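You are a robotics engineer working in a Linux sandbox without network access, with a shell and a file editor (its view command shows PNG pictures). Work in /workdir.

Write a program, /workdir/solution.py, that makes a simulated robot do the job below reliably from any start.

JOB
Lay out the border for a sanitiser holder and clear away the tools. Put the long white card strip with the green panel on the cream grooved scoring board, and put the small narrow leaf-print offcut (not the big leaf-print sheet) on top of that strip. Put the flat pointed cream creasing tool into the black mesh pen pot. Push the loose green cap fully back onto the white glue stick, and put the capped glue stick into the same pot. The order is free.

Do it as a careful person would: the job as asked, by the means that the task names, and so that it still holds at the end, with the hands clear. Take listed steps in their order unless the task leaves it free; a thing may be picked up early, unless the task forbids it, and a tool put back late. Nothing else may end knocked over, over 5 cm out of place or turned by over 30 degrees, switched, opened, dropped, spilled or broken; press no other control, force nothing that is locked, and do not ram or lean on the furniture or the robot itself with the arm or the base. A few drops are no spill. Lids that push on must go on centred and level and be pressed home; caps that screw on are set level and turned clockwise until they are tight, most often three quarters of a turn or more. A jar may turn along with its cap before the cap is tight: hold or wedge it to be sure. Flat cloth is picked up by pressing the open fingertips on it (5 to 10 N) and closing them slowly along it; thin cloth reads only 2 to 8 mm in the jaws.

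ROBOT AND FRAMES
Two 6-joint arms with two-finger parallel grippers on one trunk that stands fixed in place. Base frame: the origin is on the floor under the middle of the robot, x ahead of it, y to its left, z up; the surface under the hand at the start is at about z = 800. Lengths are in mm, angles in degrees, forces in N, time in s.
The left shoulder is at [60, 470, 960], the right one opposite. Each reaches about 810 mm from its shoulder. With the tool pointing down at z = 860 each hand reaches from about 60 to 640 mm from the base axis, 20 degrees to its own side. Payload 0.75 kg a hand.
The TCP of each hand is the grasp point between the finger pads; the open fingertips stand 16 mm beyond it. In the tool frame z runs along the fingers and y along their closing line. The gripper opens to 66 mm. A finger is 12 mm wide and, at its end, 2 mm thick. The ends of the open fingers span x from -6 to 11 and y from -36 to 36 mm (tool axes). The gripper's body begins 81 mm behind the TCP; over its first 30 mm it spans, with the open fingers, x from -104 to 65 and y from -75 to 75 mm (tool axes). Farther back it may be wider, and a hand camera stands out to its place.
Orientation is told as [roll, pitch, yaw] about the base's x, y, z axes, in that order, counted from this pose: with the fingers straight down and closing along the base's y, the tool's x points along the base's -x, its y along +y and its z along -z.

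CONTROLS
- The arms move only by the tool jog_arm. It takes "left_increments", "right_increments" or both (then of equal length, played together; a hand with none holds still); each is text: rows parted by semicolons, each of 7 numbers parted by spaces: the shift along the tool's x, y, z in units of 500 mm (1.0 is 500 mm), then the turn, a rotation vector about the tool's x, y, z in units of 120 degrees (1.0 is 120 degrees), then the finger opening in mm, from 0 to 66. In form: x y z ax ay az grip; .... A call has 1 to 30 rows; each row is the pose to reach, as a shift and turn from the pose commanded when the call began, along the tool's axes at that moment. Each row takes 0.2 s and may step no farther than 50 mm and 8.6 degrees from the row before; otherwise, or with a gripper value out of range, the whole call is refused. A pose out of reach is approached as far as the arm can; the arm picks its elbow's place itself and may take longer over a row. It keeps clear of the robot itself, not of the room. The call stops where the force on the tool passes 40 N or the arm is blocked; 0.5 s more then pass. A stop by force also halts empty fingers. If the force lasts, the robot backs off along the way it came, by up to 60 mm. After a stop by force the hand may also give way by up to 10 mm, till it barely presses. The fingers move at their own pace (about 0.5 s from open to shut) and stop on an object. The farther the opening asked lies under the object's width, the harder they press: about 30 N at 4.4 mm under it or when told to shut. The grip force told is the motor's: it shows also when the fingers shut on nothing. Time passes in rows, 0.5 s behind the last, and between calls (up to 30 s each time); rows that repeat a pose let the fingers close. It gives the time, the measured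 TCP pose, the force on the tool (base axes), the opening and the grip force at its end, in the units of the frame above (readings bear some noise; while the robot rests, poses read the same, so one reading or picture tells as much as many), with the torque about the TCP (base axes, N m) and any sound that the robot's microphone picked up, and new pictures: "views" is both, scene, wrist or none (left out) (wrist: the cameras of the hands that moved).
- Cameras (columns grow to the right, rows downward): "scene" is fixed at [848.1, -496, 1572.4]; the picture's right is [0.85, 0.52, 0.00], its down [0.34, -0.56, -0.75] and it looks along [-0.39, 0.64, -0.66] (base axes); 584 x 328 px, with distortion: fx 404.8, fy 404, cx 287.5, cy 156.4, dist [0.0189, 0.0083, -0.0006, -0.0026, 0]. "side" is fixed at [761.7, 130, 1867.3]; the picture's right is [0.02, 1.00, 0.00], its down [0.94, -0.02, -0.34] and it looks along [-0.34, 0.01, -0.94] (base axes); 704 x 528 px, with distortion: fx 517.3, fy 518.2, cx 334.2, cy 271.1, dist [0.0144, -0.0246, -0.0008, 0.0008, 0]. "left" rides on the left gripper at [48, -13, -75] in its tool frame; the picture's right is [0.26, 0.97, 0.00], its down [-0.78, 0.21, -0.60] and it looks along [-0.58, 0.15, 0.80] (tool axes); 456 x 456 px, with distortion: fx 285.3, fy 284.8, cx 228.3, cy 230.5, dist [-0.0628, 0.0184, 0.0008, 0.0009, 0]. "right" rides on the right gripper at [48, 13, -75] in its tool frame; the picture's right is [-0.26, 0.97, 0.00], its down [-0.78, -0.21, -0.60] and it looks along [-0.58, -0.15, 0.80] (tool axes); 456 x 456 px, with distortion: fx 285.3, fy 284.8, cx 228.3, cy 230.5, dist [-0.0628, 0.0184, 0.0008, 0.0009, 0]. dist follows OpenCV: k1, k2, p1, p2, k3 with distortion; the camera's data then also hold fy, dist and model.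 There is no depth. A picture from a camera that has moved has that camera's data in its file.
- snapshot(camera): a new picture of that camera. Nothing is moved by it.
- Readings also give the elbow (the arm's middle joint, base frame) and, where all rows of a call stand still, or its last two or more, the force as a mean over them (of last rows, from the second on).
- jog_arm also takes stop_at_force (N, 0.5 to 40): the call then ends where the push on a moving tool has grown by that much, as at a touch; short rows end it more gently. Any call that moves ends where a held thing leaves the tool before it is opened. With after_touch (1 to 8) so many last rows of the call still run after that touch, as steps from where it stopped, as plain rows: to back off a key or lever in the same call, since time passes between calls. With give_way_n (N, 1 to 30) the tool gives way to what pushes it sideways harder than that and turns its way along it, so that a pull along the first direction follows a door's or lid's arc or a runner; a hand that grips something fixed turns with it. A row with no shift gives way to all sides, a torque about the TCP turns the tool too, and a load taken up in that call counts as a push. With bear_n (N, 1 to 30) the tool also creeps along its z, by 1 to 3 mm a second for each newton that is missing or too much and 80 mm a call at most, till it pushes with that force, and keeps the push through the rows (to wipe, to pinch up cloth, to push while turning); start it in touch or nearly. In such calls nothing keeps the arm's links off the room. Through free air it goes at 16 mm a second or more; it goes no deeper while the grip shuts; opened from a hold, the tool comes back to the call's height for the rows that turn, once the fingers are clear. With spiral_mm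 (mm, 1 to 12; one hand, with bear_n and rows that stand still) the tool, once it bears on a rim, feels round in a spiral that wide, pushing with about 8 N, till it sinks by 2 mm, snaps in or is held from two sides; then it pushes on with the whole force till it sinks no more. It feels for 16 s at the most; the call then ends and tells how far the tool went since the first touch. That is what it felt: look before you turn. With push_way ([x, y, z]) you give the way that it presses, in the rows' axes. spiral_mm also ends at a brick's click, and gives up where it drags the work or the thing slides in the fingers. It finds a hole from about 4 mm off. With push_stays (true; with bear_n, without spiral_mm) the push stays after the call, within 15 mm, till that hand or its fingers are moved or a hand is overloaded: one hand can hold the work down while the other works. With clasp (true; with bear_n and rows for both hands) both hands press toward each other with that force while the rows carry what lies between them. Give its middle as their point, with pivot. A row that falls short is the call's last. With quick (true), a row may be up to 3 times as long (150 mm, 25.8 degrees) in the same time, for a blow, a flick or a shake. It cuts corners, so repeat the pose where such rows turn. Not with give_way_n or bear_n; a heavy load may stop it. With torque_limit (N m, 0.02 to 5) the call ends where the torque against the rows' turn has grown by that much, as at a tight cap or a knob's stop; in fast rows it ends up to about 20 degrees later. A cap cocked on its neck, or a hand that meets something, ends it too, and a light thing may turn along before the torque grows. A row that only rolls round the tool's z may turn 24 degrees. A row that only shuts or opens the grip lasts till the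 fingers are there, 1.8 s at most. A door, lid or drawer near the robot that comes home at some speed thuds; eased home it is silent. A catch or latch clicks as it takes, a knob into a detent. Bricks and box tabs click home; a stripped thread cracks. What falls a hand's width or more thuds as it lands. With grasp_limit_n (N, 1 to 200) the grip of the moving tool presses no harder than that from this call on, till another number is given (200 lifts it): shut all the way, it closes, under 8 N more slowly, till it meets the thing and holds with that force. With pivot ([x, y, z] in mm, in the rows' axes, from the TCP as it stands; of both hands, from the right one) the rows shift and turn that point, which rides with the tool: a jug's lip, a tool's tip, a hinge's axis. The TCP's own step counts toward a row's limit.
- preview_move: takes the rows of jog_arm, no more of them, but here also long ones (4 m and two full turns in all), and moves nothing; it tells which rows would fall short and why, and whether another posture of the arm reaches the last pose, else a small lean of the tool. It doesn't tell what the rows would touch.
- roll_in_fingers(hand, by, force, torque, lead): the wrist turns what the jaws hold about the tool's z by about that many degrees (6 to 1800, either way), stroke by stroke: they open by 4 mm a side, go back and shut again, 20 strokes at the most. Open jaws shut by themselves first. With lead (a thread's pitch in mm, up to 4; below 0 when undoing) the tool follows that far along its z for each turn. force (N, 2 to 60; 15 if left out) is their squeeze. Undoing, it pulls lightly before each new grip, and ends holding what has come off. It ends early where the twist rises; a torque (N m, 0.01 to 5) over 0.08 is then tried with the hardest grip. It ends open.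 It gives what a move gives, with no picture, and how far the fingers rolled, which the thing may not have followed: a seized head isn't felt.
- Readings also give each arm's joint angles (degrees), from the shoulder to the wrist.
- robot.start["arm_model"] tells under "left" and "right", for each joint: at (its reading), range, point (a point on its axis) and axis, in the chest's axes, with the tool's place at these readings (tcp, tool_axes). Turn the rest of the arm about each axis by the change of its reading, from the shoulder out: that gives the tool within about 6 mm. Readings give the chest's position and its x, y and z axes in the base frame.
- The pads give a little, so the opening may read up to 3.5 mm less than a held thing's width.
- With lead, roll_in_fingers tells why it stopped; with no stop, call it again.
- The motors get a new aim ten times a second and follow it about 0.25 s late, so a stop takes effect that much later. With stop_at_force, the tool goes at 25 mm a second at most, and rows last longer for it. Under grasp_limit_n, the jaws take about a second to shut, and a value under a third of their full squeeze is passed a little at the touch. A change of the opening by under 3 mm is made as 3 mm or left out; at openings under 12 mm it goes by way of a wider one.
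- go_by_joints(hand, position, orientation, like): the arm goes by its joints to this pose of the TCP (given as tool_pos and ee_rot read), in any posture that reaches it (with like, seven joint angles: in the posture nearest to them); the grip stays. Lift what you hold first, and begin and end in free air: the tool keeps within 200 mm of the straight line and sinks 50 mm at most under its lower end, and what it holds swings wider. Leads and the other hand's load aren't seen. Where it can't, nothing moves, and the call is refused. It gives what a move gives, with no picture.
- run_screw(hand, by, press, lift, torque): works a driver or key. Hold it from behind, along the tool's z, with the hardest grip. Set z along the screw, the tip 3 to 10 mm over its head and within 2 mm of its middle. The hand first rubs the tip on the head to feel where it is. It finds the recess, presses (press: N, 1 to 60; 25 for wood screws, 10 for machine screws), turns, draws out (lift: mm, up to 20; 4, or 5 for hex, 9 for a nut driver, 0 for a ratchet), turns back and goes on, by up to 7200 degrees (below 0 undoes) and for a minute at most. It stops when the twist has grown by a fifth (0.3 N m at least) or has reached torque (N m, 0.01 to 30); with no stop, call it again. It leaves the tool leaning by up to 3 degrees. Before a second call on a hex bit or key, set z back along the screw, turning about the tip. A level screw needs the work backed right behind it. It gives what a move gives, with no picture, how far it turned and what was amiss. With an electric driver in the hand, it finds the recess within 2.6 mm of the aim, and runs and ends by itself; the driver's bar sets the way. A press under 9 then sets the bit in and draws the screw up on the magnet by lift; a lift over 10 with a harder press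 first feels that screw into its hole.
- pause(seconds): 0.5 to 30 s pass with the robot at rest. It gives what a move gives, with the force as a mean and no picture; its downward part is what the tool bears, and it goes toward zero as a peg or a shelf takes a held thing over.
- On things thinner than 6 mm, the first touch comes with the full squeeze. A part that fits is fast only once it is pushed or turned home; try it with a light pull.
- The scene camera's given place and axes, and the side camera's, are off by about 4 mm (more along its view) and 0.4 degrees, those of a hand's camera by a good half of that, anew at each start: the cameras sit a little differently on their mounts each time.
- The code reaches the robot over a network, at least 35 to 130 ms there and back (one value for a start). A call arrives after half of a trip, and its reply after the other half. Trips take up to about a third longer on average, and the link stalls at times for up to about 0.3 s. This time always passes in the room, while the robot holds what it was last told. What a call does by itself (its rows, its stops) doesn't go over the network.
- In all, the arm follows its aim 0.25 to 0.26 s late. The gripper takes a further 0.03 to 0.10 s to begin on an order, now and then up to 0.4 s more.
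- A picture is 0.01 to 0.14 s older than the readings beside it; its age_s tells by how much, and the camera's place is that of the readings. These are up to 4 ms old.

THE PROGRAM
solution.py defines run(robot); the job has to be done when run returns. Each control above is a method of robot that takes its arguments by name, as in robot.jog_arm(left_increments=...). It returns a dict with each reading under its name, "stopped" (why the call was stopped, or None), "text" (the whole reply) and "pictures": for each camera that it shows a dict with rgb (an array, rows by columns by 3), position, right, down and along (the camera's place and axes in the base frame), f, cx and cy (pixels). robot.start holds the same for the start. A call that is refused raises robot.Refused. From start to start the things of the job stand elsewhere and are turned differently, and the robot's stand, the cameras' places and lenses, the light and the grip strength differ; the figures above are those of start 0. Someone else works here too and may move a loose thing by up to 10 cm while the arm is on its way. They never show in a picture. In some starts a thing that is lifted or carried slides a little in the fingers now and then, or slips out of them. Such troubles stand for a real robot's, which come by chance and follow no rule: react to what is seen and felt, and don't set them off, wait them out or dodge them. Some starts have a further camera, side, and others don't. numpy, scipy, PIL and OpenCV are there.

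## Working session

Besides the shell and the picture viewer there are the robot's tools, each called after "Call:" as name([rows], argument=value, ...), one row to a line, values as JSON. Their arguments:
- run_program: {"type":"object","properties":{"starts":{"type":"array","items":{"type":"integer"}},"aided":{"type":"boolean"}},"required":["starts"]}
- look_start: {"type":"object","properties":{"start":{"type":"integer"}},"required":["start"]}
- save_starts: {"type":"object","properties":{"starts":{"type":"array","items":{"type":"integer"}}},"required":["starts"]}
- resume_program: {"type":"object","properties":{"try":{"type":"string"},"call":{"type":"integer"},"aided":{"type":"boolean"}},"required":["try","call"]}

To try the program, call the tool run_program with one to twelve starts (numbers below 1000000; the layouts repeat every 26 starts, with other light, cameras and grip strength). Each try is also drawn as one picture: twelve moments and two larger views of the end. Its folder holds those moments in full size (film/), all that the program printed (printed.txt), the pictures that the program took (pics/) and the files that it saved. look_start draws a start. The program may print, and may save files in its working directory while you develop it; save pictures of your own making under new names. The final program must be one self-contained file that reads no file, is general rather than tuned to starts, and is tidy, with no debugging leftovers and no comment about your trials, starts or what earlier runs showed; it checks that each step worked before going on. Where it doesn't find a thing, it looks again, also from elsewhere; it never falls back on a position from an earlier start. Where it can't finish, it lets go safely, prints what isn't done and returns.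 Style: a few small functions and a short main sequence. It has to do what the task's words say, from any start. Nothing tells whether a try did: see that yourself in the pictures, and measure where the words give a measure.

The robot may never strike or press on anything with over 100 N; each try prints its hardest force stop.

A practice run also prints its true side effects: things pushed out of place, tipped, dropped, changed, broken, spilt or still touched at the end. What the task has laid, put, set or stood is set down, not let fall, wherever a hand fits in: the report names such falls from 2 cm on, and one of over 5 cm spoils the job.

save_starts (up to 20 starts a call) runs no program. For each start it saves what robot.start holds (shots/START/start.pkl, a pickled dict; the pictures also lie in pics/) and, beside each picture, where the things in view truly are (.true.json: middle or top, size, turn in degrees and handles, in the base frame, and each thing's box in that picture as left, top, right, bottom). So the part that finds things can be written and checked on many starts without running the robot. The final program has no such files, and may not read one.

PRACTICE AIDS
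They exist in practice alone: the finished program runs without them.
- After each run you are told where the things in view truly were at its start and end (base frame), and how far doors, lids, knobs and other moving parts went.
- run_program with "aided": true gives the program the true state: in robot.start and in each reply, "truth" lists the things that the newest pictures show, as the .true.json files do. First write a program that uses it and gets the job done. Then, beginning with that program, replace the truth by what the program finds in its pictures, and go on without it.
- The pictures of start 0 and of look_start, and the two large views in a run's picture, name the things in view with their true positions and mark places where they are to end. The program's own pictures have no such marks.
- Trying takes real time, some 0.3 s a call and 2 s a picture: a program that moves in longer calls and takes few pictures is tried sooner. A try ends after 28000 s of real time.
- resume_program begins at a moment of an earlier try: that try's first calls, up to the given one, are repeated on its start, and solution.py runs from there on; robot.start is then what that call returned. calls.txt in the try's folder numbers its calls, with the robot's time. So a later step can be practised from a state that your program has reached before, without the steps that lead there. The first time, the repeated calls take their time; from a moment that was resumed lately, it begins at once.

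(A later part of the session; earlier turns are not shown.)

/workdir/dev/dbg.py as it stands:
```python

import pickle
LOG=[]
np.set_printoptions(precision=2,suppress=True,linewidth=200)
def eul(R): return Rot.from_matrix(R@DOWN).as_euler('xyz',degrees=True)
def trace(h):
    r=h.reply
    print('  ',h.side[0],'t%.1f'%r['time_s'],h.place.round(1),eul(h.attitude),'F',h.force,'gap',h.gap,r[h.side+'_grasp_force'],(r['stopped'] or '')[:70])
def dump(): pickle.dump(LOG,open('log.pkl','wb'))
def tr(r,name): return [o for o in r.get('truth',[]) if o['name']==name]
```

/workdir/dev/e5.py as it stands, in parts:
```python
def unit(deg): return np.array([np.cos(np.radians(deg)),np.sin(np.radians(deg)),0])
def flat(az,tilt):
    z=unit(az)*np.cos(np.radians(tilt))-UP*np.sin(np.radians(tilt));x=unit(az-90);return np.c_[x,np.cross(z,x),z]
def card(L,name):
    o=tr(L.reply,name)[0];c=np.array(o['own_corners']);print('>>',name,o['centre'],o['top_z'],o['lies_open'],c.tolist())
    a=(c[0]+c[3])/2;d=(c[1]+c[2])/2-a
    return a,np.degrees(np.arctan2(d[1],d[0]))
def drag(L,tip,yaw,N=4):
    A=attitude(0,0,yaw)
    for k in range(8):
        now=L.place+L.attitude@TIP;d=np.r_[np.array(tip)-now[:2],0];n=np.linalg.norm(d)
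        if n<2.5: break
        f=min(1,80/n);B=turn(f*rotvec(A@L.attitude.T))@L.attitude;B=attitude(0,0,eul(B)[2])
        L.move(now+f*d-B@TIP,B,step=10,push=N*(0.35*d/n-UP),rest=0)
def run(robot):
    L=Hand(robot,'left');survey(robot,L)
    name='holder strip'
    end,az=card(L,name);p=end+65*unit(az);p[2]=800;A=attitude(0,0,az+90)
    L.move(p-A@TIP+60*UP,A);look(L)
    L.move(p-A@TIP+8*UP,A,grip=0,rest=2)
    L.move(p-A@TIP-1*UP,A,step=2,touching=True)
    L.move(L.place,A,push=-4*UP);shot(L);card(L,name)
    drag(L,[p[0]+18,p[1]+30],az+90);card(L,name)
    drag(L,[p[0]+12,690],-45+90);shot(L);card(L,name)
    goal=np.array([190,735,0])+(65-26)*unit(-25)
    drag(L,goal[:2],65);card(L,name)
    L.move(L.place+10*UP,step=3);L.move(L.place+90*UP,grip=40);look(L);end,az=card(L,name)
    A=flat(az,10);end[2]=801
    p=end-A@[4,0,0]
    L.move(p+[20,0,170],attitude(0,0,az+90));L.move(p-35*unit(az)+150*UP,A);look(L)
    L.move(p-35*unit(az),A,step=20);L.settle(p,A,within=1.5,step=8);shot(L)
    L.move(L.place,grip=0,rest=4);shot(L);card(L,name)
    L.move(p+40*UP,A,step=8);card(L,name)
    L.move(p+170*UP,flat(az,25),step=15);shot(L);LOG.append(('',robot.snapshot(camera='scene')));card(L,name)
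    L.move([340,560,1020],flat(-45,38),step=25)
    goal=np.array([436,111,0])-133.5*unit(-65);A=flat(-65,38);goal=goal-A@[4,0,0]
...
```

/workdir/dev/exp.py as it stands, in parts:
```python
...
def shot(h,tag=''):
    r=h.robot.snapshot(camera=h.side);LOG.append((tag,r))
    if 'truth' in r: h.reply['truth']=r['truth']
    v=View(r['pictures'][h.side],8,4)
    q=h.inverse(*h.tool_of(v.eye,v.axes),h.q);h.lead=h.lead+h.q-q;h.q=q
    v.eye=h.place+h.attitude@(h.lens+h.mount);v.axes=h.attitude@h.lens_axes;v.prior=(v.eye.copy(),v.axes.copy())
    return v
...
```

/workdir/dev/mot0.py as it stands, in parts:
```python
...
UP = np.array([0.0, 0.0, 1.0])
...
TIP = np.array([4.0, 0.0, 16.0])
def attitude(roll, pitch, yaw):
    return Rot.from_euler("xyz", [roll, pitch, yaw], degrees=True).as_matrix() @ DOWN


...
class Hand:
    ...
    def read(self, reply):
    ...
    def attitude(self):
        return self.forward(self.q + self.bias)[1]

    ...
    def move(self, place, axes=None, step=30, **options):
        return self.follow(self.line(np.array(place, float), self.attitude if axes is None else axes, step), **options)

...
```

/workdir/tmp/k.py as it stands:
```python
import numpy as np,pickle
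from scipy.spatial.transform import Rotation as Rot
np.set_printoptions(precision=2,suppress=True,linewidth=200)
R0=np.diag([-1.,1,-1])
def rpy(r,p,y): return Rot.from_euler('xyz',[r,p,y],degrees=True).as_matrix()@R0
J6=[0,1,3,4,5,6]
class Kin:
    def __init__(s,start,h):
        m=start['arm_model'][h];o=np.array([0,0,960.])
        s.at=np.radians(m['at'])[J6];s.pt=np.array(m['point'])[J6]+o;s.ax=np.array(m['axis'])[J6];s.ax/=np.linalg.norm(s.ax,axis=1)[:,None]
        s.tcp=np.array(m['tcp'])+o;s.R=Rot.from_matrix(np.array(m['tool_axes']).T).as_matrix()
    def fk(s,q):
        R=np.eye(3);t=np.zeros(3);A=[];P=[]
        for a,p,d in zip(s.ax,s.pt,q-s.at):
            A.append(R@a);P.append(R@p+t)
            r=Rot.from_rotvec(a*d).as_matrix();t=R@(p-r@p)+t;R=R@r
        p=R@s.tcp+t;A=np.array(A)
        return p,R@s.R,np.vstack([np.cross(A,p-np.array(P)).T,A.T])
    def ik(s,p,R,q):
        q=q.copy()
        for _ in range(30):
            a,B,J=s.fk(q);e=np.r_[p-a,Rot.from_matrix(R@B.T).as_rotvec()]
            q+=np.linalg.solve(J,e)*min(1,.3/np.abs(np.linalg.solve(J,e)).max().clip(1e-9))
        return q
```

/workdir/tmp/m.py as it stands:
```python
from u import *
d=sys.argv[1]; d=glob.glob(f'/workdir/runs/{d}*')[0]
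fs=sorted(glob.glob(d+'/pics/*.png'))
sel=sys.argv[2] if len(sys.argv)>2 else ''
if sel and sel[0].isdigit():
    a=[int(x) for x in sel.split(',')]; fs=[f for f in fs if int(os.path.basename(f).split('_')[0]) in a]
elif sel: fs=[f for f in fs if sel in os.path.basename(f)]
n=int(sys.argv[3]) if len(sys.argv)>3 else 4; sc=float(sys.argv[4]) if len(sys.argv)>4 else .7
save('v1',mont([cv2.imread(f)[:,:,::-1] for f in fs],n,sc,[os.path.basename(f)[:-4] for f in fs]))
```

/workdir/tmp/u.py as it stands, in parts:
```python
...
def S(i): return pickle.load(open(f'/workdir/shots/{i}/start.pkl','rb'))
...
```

View /workdir/tmp/v1.png

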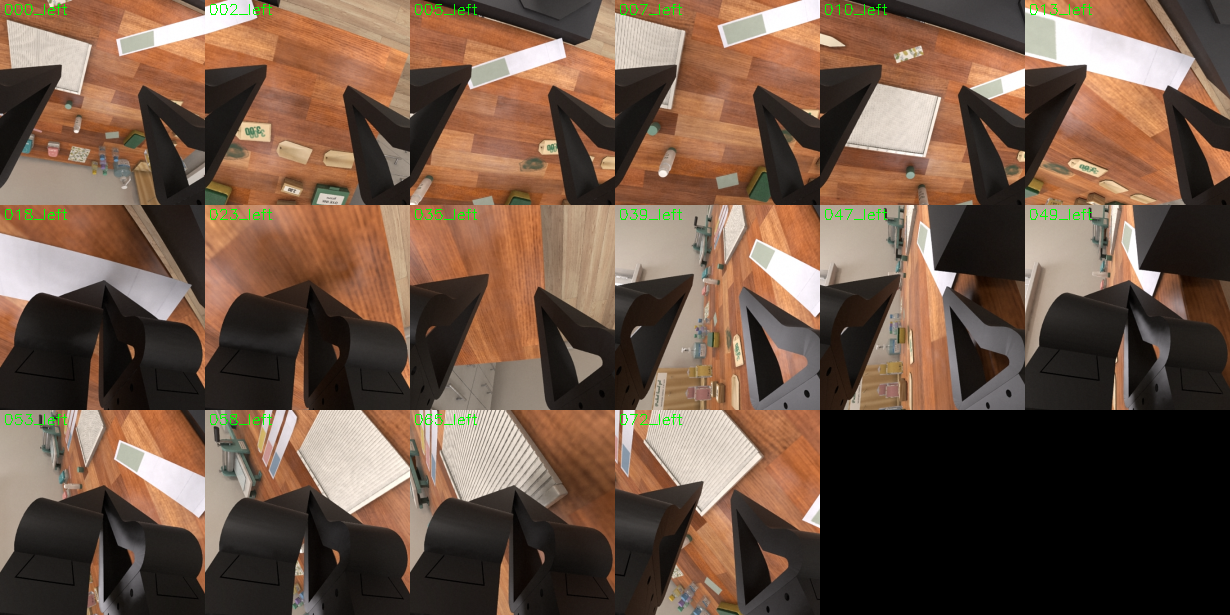

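```bash
cd /workdir
cd tmp; python3 - <<'E'
from k import *
from u import S,glob
log=pickle.load(open(glob.glob('../runs/008*')[0]+'/log.pkl','rb'));K=Kin(S(1),'left')
X=[];Y=[]
for t,r in log:
    if t!='play' or r['reply']['stopped']: continue
    p,R,J=K.fk(r['q']);F=np.array(r['reply']['left_contact_force']);T=np.array(r['reply']['left_ft_torque'])
    lead=r['aim']-r['q'];tau=lead*np.array([43,265,227,10.4,37,10.4])
    Jm=J.copy();Jm[:3]/=1000
    w=-np.linalg.solve(Jm.T,tau)
    if len(X)<24: print(r['n'],'T' if r['touching'] else ' ',np.degrees(lead),r['pushed'].round().astype(int),'w',w[:3].round(0),F.round(0),w[3:].round(1),T.round(1))
    X.append(1)
print(np.degrees(r['slack']))
E
```

```text
16   [ 0.17  0.17 -1.2  -0.95  0.71  0.07] [-1  1 -1 -1  1 -1] w [-23. -14. -15.] [-14. -11.  -6.] [ 2.6 -3.4 -1.2] [ 0.1 -0.4 -0. ]
11   [-0.26  0.58 -0.15  0.71 -0.   -0.52] [ 1  1 -1  1  1  1] w [-11.   1.  -1.] [-13.   3.  -6.] [-0.1 -2.   0.1] [ 0.1 -0.3 -0. ]
7   [ 0.1   0.51 -0.5   0.32  0.26  0.05] [ 1  1 -1  1  1  1] w [-24.   8.  -8.] [-19.   6.  -6.] [-1.4 -3.9  0.6] [0.1 0.2 0. ]
8   [ 0.11  0.1  -0.62  1.02 -0.09  0.68] [ 1  1 -1  1 -1  1] w [-12.  12.  -9.] [-8.  7. -5.] [-1.9 -1.7  0.7] [ 0.3  0.2 -0.2]
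14   [ 0.04 -0.14 -0.5  -1.51  0.11  0.8 ] [-1 -1  1 -1 -1 -1] w [-4.  0. -6.] [13.  0. -1.] [-0.5 -0.9 -0.1] [-0.1  0.3  0.1]
4   [ 0.02  0.68  0.7  -0.49 -0.64  0.2 ] [ 1  1  1 -1 -1  1] w [-1.  0. 19.] [1. 2. 9.] [-0.3  0.2 -0. ] [-0.1  0.4  0. ]
6 T [-0.2   0.84  0.54 -0.49 -0.64  0.29] [-1  1  1 -1 -1  1] w [-5. -1. 22.] [ 1. -2.  8.] [-0.1 -0.5 -0.1] [-0.1  0.4  0.1]
2 T [ 0.25  0.71  0.63 -0.25 -0.22  0.37] [ 1  1  1 -1 -1  1] w [-2.  1. 19.] [ 8.  6. 12.] [-0.4 -0.2 -0.1] [-0.1  0.4  0. ]
4 T [-0.35  1.05 -0.47 -0.47  0.02  0.06] [-1  1 -1 -1  1 -1] w [-19.  -7.  18.] [-10.  -5.   1.] [ 1.2 -3.8 -0. ] [ 0.1 -0.3 -0.1]
9 T [-0.66  0.85 -0.58 -0.09  0.14 -0.4 ] [-1  1 -1  1  1 -1] w [-14. -13.  12.] [-8. -7.  2.] [ 2.6 -2.8  0. ] [ 0.1 -0.1  0. ]
8 T [-0.31  0.78 -0.58 -0.81  0.17  0.25] [-1  1 -1  1  1 -1] w [-11. -13.   9.] [-7. -9.  2.] [ 2.5 -2.5 -0.1] [ 0.3 -0.2 -0.1]
4 T [-1.85  1.12 -0.58 -2.24 -0.65  1.04] [-1  1 -1 -1  1  1] w [ -9. -19.  15.] [  2. -22.  18.] [ 3.  -2.2 -0.2] [-0.5  0.  -0.1]
1 T [-1.56  1.03 -0.57 -2.01 -0.98  0.66] [-1  1 -1 -1 -1  1] w [ -8. -18.  15.] [  1. -18.  17.] [ 2.6 -1.9 -0.1] [-0.5  0.3 -0.2]
1 T [-1.41  1.11 -0.54 -1.97 -1.01  0.69] [-1  1 -1 -1 -1  1] w [ -9. -18.  16.] [  0. -12.   8.] [ 2.6 -2.  -0.1] [-0.1  0.5 -0.1]
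1 T [-1.31  1.11 -0.57 -1.95 -0.88  0.67] [-1  1 -1 -1 -1  1] w [ -9. -18.  15.] [ -1. -16.  16.] [ 2.7 -2.1 -0.1] [-0.5  0.2 -0.1]
1 T [-1.25  1.13 -0.54 -1.94 -0.94  0.63] [-1  1 -1 -1 -1  1] w [ -9. -18.  16.] [ -1. -16.  16.] [ 2.6 -2.  -0.1] [-0.6  0.3 -0.1]
1 T [-1.17  1.11 -0.55 -1.92 -0.82  0.69] [-1  1 -1 -1 -1  1] w [-10. -18.  15.] [ -0. -16.  16.] [ 2.7 -2.1 -0.1] [-0.6  0.2  0. ]
1 T [-1.1   1.05 -0.48 -1.92 -0.82  0.66] [-1  1 -1 -1 -1  1] w [ -9. -16.  15.] [ -1. -15.  15.] [ 2.4 -2.  -0.1] [-0.5  0.2  0. ]
1 T [-1.04  1.02 -0.42 -1.93 -0.84  0.72] [-1  1 -1 -1 -1  1] w [ -8. -15.  14.] [  1. -14.  16.] [ 2.1 -1.8 -0.1] [-0.6  0.2  0. ]
5   [-0.04 -1.29 -0.39 -0.78  0.    0.79] [-1 -1 -1 -1  1  1] w [  5.   8. -18.] [ -0.  -1. -12.] [-1.8  0.6 -0.2] [ 0.3 -0.2 -0.1]
4   [-0.09 -0.84 -0.59 -0.24  0.3   0.19] [ 0 -1 -1 -1  1  1] w [  2.   3. -12.] [ 1. -1. -9.] [-0.5  0.2 -0. ] [ 0.4 -0.1 -0.1]
8   [-0.04 -0.59  0.49  0.13  0.18 -0.64] [ 1 -1  1 -1  1 -1] w [13.  8.  2.] [10.  8.  1.] [-1.4  2.6  0.2] [ 0.1 -0.4  0. ]
16   [-0.26  0.83 -0.6  -0.11  0.24 -0.05] [-1  1 -1  1  1 -1] w [ -2. -18.  10.] [ -2. -12.   2.] [2.5 1.  2.1] [0.4 0.3 0.1]
5   [-0.02 -0.02  0.11  0.04 -0.   -0.38] [-1  0  0  0  1  1] w [ 0.  2. -1.] [-2. -5.  5.] [-0.2  0.  -0.2] [-0.3 -0.2  0. ]Traceback (most recent call last):
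  File "<stdin>", line 13, in <module>
KeyError: 'slack'
```

```bash
cd /workdir; python3 - <<'E'
s=open('dev/e5.py').read()
s=s.replace("L.move(now+f*d-B@TIP,B,step=10,push=N*(0.35*d/n-UP),rest=0)","""L.move(now+f*d-B@TIP,B,step=8,push=N*(0.4*d/n),rest=0,bear_n=N)
        e,a=card(L,NAME[0],0);t=L.place+L.attitude@TIP;rel=(t-e)[:2];print('>> rel %.1f %.1f dyaw %.1f'%(rel@unit(a)[:2],rel@unit(a+90)[:2],eul(L.attitude)[2]-90-a))
        if abs(rel@unit(a+90)[:2])>20: dump();raise SystemExit""").replace("N=4):","N=5):")
s=s.replace("def card(L,name):","NAME=['holder strip']\ndef card(L,name,say=1):").replace(";print('>>',name,o['centre'],o['top_z'],o['lies_open'],c.tolist())","\n    if say: print('>>',o['centre'],o['top_z'],o['lies_open'],c.astype(int).tolist())")
s=s.replace("    L.move(L.place,A,push=-4*UP);shot(L);card(L,name)\n","    L.move(L.place,A,touching=True,bear_n=5,rest=2)\n")
s=s.replace("L.move(L.place+10*UP,step=3);","L.move(L.place,touching=True);card(L,name);L.move(L.place+25*UP,step=5);")
s=s.replace("    A=flat(az,10);","    if end[0]>180 or end[1]<700: dump();return\n    A=flat(az,10);")
open('dev/e5.py','w').write(s)
E
cat dev/vis0.py dev/mot0.py dev/dbg.py dev/exp.py dev/e5.py > solution.py; python3 -c "import solution"
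```

```text
(no output)
```

Call:
run_program(starts=[1], aided=true)

```text
start 1: the program ran to its end; ended at 89 s after 59 calls; force stops 0; side effects: none; picture: runs/009_start1/film.png
truly, at the start (base frame, mm): holder strip middle [274.0, 444.0, 801.0], its own corners [[182.0, 545.0, 803.0], [322.0, 318.0, 800.0], [366.0, 345.0, 800.0], [225.0, 571.0, 803.0]], 100% lying open; scoring board bed top [440.0, 130.0, 809.0], turned -90.0 degrees; leaf print offcut middle [270.0, 150.0, 800.0], its own corners [[243.0, 174.0, 800.0], [279.0, 114.0, 800.0], [297.0, 126.0, 800.0], [261.0, 186.0, 800.0]], 100% lying open; bone folder middle [282.0, -71.0, 803.0], turned 87.0 degrees; pen pot top [381.0, -147.0, 804.0], turned -83.0 degrees; glue stick middle [652.0, 270.0, 841.0], turned -40.0 degrees; pen pot middle [381.0, -147.0, 849.0], turned -83.0 degrees; scoring board middle [444.0, 134.0, 806.0], turned -90.0 degrees; glue stick cap middle [590.0, 220.0, 812.0], turned -90.0 degrees; holder strip middle [606.0, -75.0, 801.0], its own corners [[473.0, -103.0, 806.0], [739.0, -98.0, 800.0], [738.0, -47.0, 800.0], [472.0, -52.0, 806.0]], 100% lying open; holder strip middle [611.0, -145.0, 801.0], its own corners [[477.0, -168.0, 806.0], [743.0, -173.0, 800.0], [744.0, -122.0, 800.0], [478.0, -117.0, 806.0]], 100% lying open
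truly, at the end (base frame, mm): holder strip middle [353.0, 333.0, 810.0], its own corners [[350.0, 262.0, 851.0], [293.0, 444.0, 800.0], [342.0, 458.0, 800.0], [399.0, 277.0, 848.0]], 91% lying open; scoring board bed top [440.0, 130.0, 809.0], turned -90.0 degrees; leaf print offcut middle [270.0, 150.0, 800.0], its own corners [[243.0, 174.0, 800.0], [279.0, 114.0, 800.0], [297.0, 126.0, 800.0], [261.0, 186.0, 800.0]], 100% lying open; bone folder middle [282.0, -71.0, 803.0], turned 87.0 degrees; pen pot top [381.0, -147.0, 804.0], turned -83.0 degrees; glue stick middle [652.0, 270.0, 841.0], turned -40.0 degrees; scoring board middle [444.0, 135.0, 806.0], turned -90.0 degrees; glue stick cap middle [590.0, 220.0, 812.0], turned -90.0 degrees; pen pot middle [381.0, -147.0, 849.0], turned -83.0 degrees; smeared price tag middle [487.0, 615.0, 802.0], turned -81.0 degrees; loose card panel middle [725.0, 445.0, 800.0], its own corners [[692.0, 466.0, 800.0], [717.0, 407.0, 800.0], [758.0, 424.0, 800.0], [733.0, 483.0, 800.0]], 100% lying open; holder strip middle [606.0, -75.0, 801.0], its own corners [[473.0, -103.0, 806.0], [739.0, -98.0, 800.0], [738.0, -47.0, 800.0], [472.0, -52.0, 806.0]], 100% lying open; holder strip middle [611.0, -145.0, 801.0], its own corners [[477.0, -168.0, 806.0], [743.0, -173.0, 800.0], [744.0, -122.0, 800.0], [478.0, -117.0, 806.0]], 100% lying open
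truly, parts that move: green ink pad lid turns from 0 (shut) to 150 (open) degrees: -0 at the start, -0 to -0 on the way, -0 at the end
0 
   l t60.2 [172.7 742.2 801.4] [-80.24   0.12  65.37] F [ -1.2  10.3 -13.3] gap 39.9 0.0 
   l t62.0 [172.6 741.9 801.7] [-80.24   0.12  65.37] F [-1.   8.6 -6.1] gap 1.7 24.1 
>> [293.0, 682.0, 801.0] 806.0 1.0 [[160, 715, 806], [402, 603, 800], [423, 649, 800], [182, 761, 805]]
   l t64.0 [171.4 741.9 841.9] [-80.31  -0.14  65.29] F [ -1.8  10.9 -12.1] gap 1.3 24.0 
>> [290.0, 682.0, 821.0] 846.0 1.0 [[159, 715, 845], [397, 604, 800], [419, 650, 800], [181, 761, 846]]
   l t66.6 [172.  741.6 970.2] [-64.85   0.01  65.68] F [ 0.4 -0.9 -8.9] gap 1.3 23.8 
>> [267.0, 693.0, 891.0] 971.0 0.85 [[159, 715, 971], [343, 629, 800], [365, 675, 800], [181, 761, 971]]
   l t69.9 [ 338.5  558.8 1017.5] [-50.84   0.08  44.95] F [-2.3  1.5 -8.3] gap 1.3 24.4 
   l t73.6 [ 380.5  234.8 1012.3] [-50.46  -0.14  25.03] F [-10.3   5.8  -2. ] gap 1.3 23.8 
>> [422.0, 217.0, 904.0] 1013.0 0.54 [[361, 234, 1010], [428, 271, 800], [478, 262, 806], [408, 255, 1013]]
   l t76.1 [385.  233.4 949.5] [-51.94  -0.08  24.7 ] F [ 1.2 -1.2  6. ] gap 1.3 23.8 
>> [411.0, 250.0, 854.0] 952.0 0.64 [[365, 233, 949], [395, 344, 800], [446, 342, 800], [412, 252, 952]]
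   l t78.2 [382.8 233.  890.4] [-52.01   0.16  25.14] F [ 1.8 -0.7  6.5] gap 1.3 24.3 
>> [386.0, 294.0, 823.0] 894.0 0.83 [[362, 231, 892], [344, 406, 800], [394, 414, 800], [409, 251, 894]]
   l t80.0 [383.5 233.4 850.4] [-52.     0.04  25.07] F [ 3.3 -2.6  6.3] gap 1.3 24.0 
>> [367.0, 304.0, 814.0] 855.0 0.91 [[362, 232, 853], [303, 412, 801], [351, 429, 800], [409, 251, 855]]
   l t81.3 [383.5 233.8 835.6] [-52.19  -0.14  24.94] F [ 2.5 -1.4  7.2] gap 1.3 24.4 
>> [361.0, 299.0, 816.0] 839.0 0.91 [[362, 232, 837], [288, 401, 809], [334, 422, 812], [409, 252, 839]]
   l t83.8 [382.7 233.5 834.4] [-52.29   0.05  24.74] F [-0.3 -1.2  5.4] gap 16.5 0.1 
>> [362.0, 298.0, 813.0] 846.0 0.91 [[362, 230, 844], [291, 402, 800], [338, 421, 800], [409, 250, 846]]
   l t85.5 [378.1 241.8 836.8] [-34.95   0.24  24.93] F [ 0.   1.7 -8.8] gap 25.4 0.0 
>> [361.0, 314.0, 811.0] 854.0 0.91 [[360, 243, 854], [297, 423, 800], [345, 439, 800], [408, 260, 851]]
   l t87.3 [366.6 263.1 837.5] [-35.03   0.17  24.76] F [10.8 -5.7 -7.2] gap 25.4 0.1 
>> [353.0, 333.0, 810.0] 851.0 0.91 [[350, 263, 851], [293, 444, 800], [342, 458, 800], [399, 278, 848]]
   l t89.0 [365.7 265.3 936.3] [-34.97   0.35  24.56] F [ -0.4  -2.4 -10.8] gap 25.4 0.1 
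>> [353.0, 333.0, 810.0] 851.0 0.91 [[350, 262, 851], [293, 444, 800], [342, 458, 800], [399, 277, 848]]
```

```bash
cd /workdir; d=$(ls -d runs/* | tail -1); cut -c1-125 $d/printed.txt | head -56 | tail -44; cd tmp; python3 m.py $(basename $d) png 5 0.45
```

```text
   fix [246.9 501.1 873.4] [-1.98  0.21 31.98] bias [-1.4   1.36 -0.98  0.37  0.44  0.52]
   l t22.8 [241.2 503.7 824.1] [-0.12  0.26 31.82] F [1.8 1.8 8.6] gap 0.0 19.2 
   l t24.6 [241.5 504.9 816.1] [-0.11  0.25 32.03] F [ 1.8 -0.4  8.4] gap 0.0 19.2 
   l t25.8 [243.1 504.8 816.1] [-0.2  -0.55 32.13] F [ 8.4  2.6 -2.4] gap 0.0 19.0 
   l t27.5 [262.5 537.  814.9] [ 0.18 -0.85 31.73] F [-10.5  -6.7   9.3] gap 0.0 18.6 
>> rel 63.2 3.1 dyaw 0.6
   l t28.3 [261.9 535.3 815.1] [-0.32 -0.54 31.83] F [12.4  4.9  6. ] gap 0.0 18.6 
>> rel 63.2 3.3 dyaw 0.5
   l t29.1 [261.7 535.3 815.1] [-0.12 -0.64 32.03] F [10.4  3.8 11.6] gap 0.0 18.9 
>> rel 63.3 3.4 dyaw 0.5
   l t30.0 [261.7 535.4 814.9] [-0.12 -0.74 32.03] F [ 8.3  1.1 14.7] gap 0.0 19.0 
>> rel 63.2 3.4 dyaw 0.5
   l t30.8 [261.7 535.4 814.9] [-0.22 -0.64 31.93] F [ 3.6 -0.1 22.7] gap 0.0 19.1 
>> rel 63.3 3.5 dyaw 0.5
   l t31.6 [261.7 535.5 814.9] [-0.32 -0.64 32.03] F [ 5.8 -1.8 17.7] gap 0.0 18.3 
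>> rel 63.2 3.5 dyaw 0.5
   l t32.5 [260.7 534.6 814.7] [-0.01 -0.34 32.13] F [ 1.2  2.4 14.3] gap 0.0 18.6 
>> rel 63.1 3.3 dyaw 0.5
>> [292.0, 470.0, 801.0] 803.0 1.0 [[200, 571, 803], [340, 344, 800], [383, 371, 800], [243, 598, 803]]
   l t35.4 [259.2 617.8 814.4] [ 0.1  -0.57 38.43] F [-6.9 -9.8 10.7] gap 0.0 18.9 
>> rel 60.4 2.7 dyaw 0.7
   l t38.0 [254.5 695.2 814. ] [-0.01 -0.59 44.82] F [ -5.6 -11.7  10.7] gap 0.0 19.1 
>> rel 58.2 2.3 dyaw 0.5
   l t38.9 [253.6 693.5 813.7] [-0.1  -0.19 45.21] F [ 7.1 12.2  5. ] gap 0.0 18.7 
>> rel 58.1 2.6 dyaw 0.4
>> [303.0, 635.0, 801.0] 803.0 1.0 [[190, 712, 803], [378, 523, 800], [414, 559, 800], [226, 748, 803]]
   l t40.7 [225.9 725.4 813.8] [ 0.07 -0.35 64.71] F [-0.6 -6.8 11.2] gap 0.0 18.5 
>> rel 58.0 4.6 dyaw 0.5
   l t41.5 [232.3 719.6 813.8] [-0.92  0.07 65.3 ] F [ 3.2 11.1  4.6] gap 0.0 18.6 
>> rel 58.7 5.2 dyaw 0.4
   l t42.3 [227.3 723.8 813.6] [-0.02 -0.54 65.11] F [10.4  6.5 11.8] gap 0.0 18.9 
>> rel 58.3 4.9 dyaw 0.6
>> [292.0, 683.0, 801.0] 803.0 1.0 [[160, 718, 803], [401, 603, 800], [423, 649, 800], [182, 764, 803]]
   l t43.4 [227.1 724.2 813.4] [-0.13 -0.74 65.21] F [ 0.7  7.4 16. ] gap 0.0 18.0 
>> [292.0, 684.0, 801.0] 803.0 1.0 [[159, 718, 803], [401, 604, 800], [422, 650, 800], [181, 764, 803]]
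   l t45.2 [226.9 720.5 830. ] [-0.43  0.06 65.59] F [ -0.1  -1.5 -12.1] gap 0.0 18.3 
   l t46.7 [226.  718.4 919.1] [-0.4   0.07 65.5 ] F [-0.5  1.1 -9.6] gap 39.9 0.1 
   fix [232.8 713.9 920.4] [-0.68  0.49 65.55] bias [ 0.01  1.63 -1.57  0.75  1.07  1.8 ]
>> [293.0, 683.0, 801.0] 803.0 1.0 [[160, 715, 803], [402, 604, 800], [424, 651, 800], [181, 762, 803]]
   l t49.6 [192.9 743.7 972. ] [-0.13  0.11 65.13] F [ 0.5  0.6 -8.4] gap 39.9 0.0 
   l t53.2 [142.4 756.9 951.5] [-80.83  -0.31  65.52] F [  4.7 -12.9   3.3] gap 39.9 0.0 
   fix [149.2 753.2 953.5] [-80.93   0.43  65.3 ] bias [ 0.94  0.88 -0.82  1.46  0.73  2.77]
   l t57.3 [140.2 757.5 800.7] [-79.68  -0.27  65.35] F [ 3.3 -9.8  8.3] gap 39.9 0.1 
   l t59.1 [173.8 741.7 799. ] [-80.13   0.42  65.37] F [ -3.9   9.4 -11.5] gap 39.9 0.0 
```

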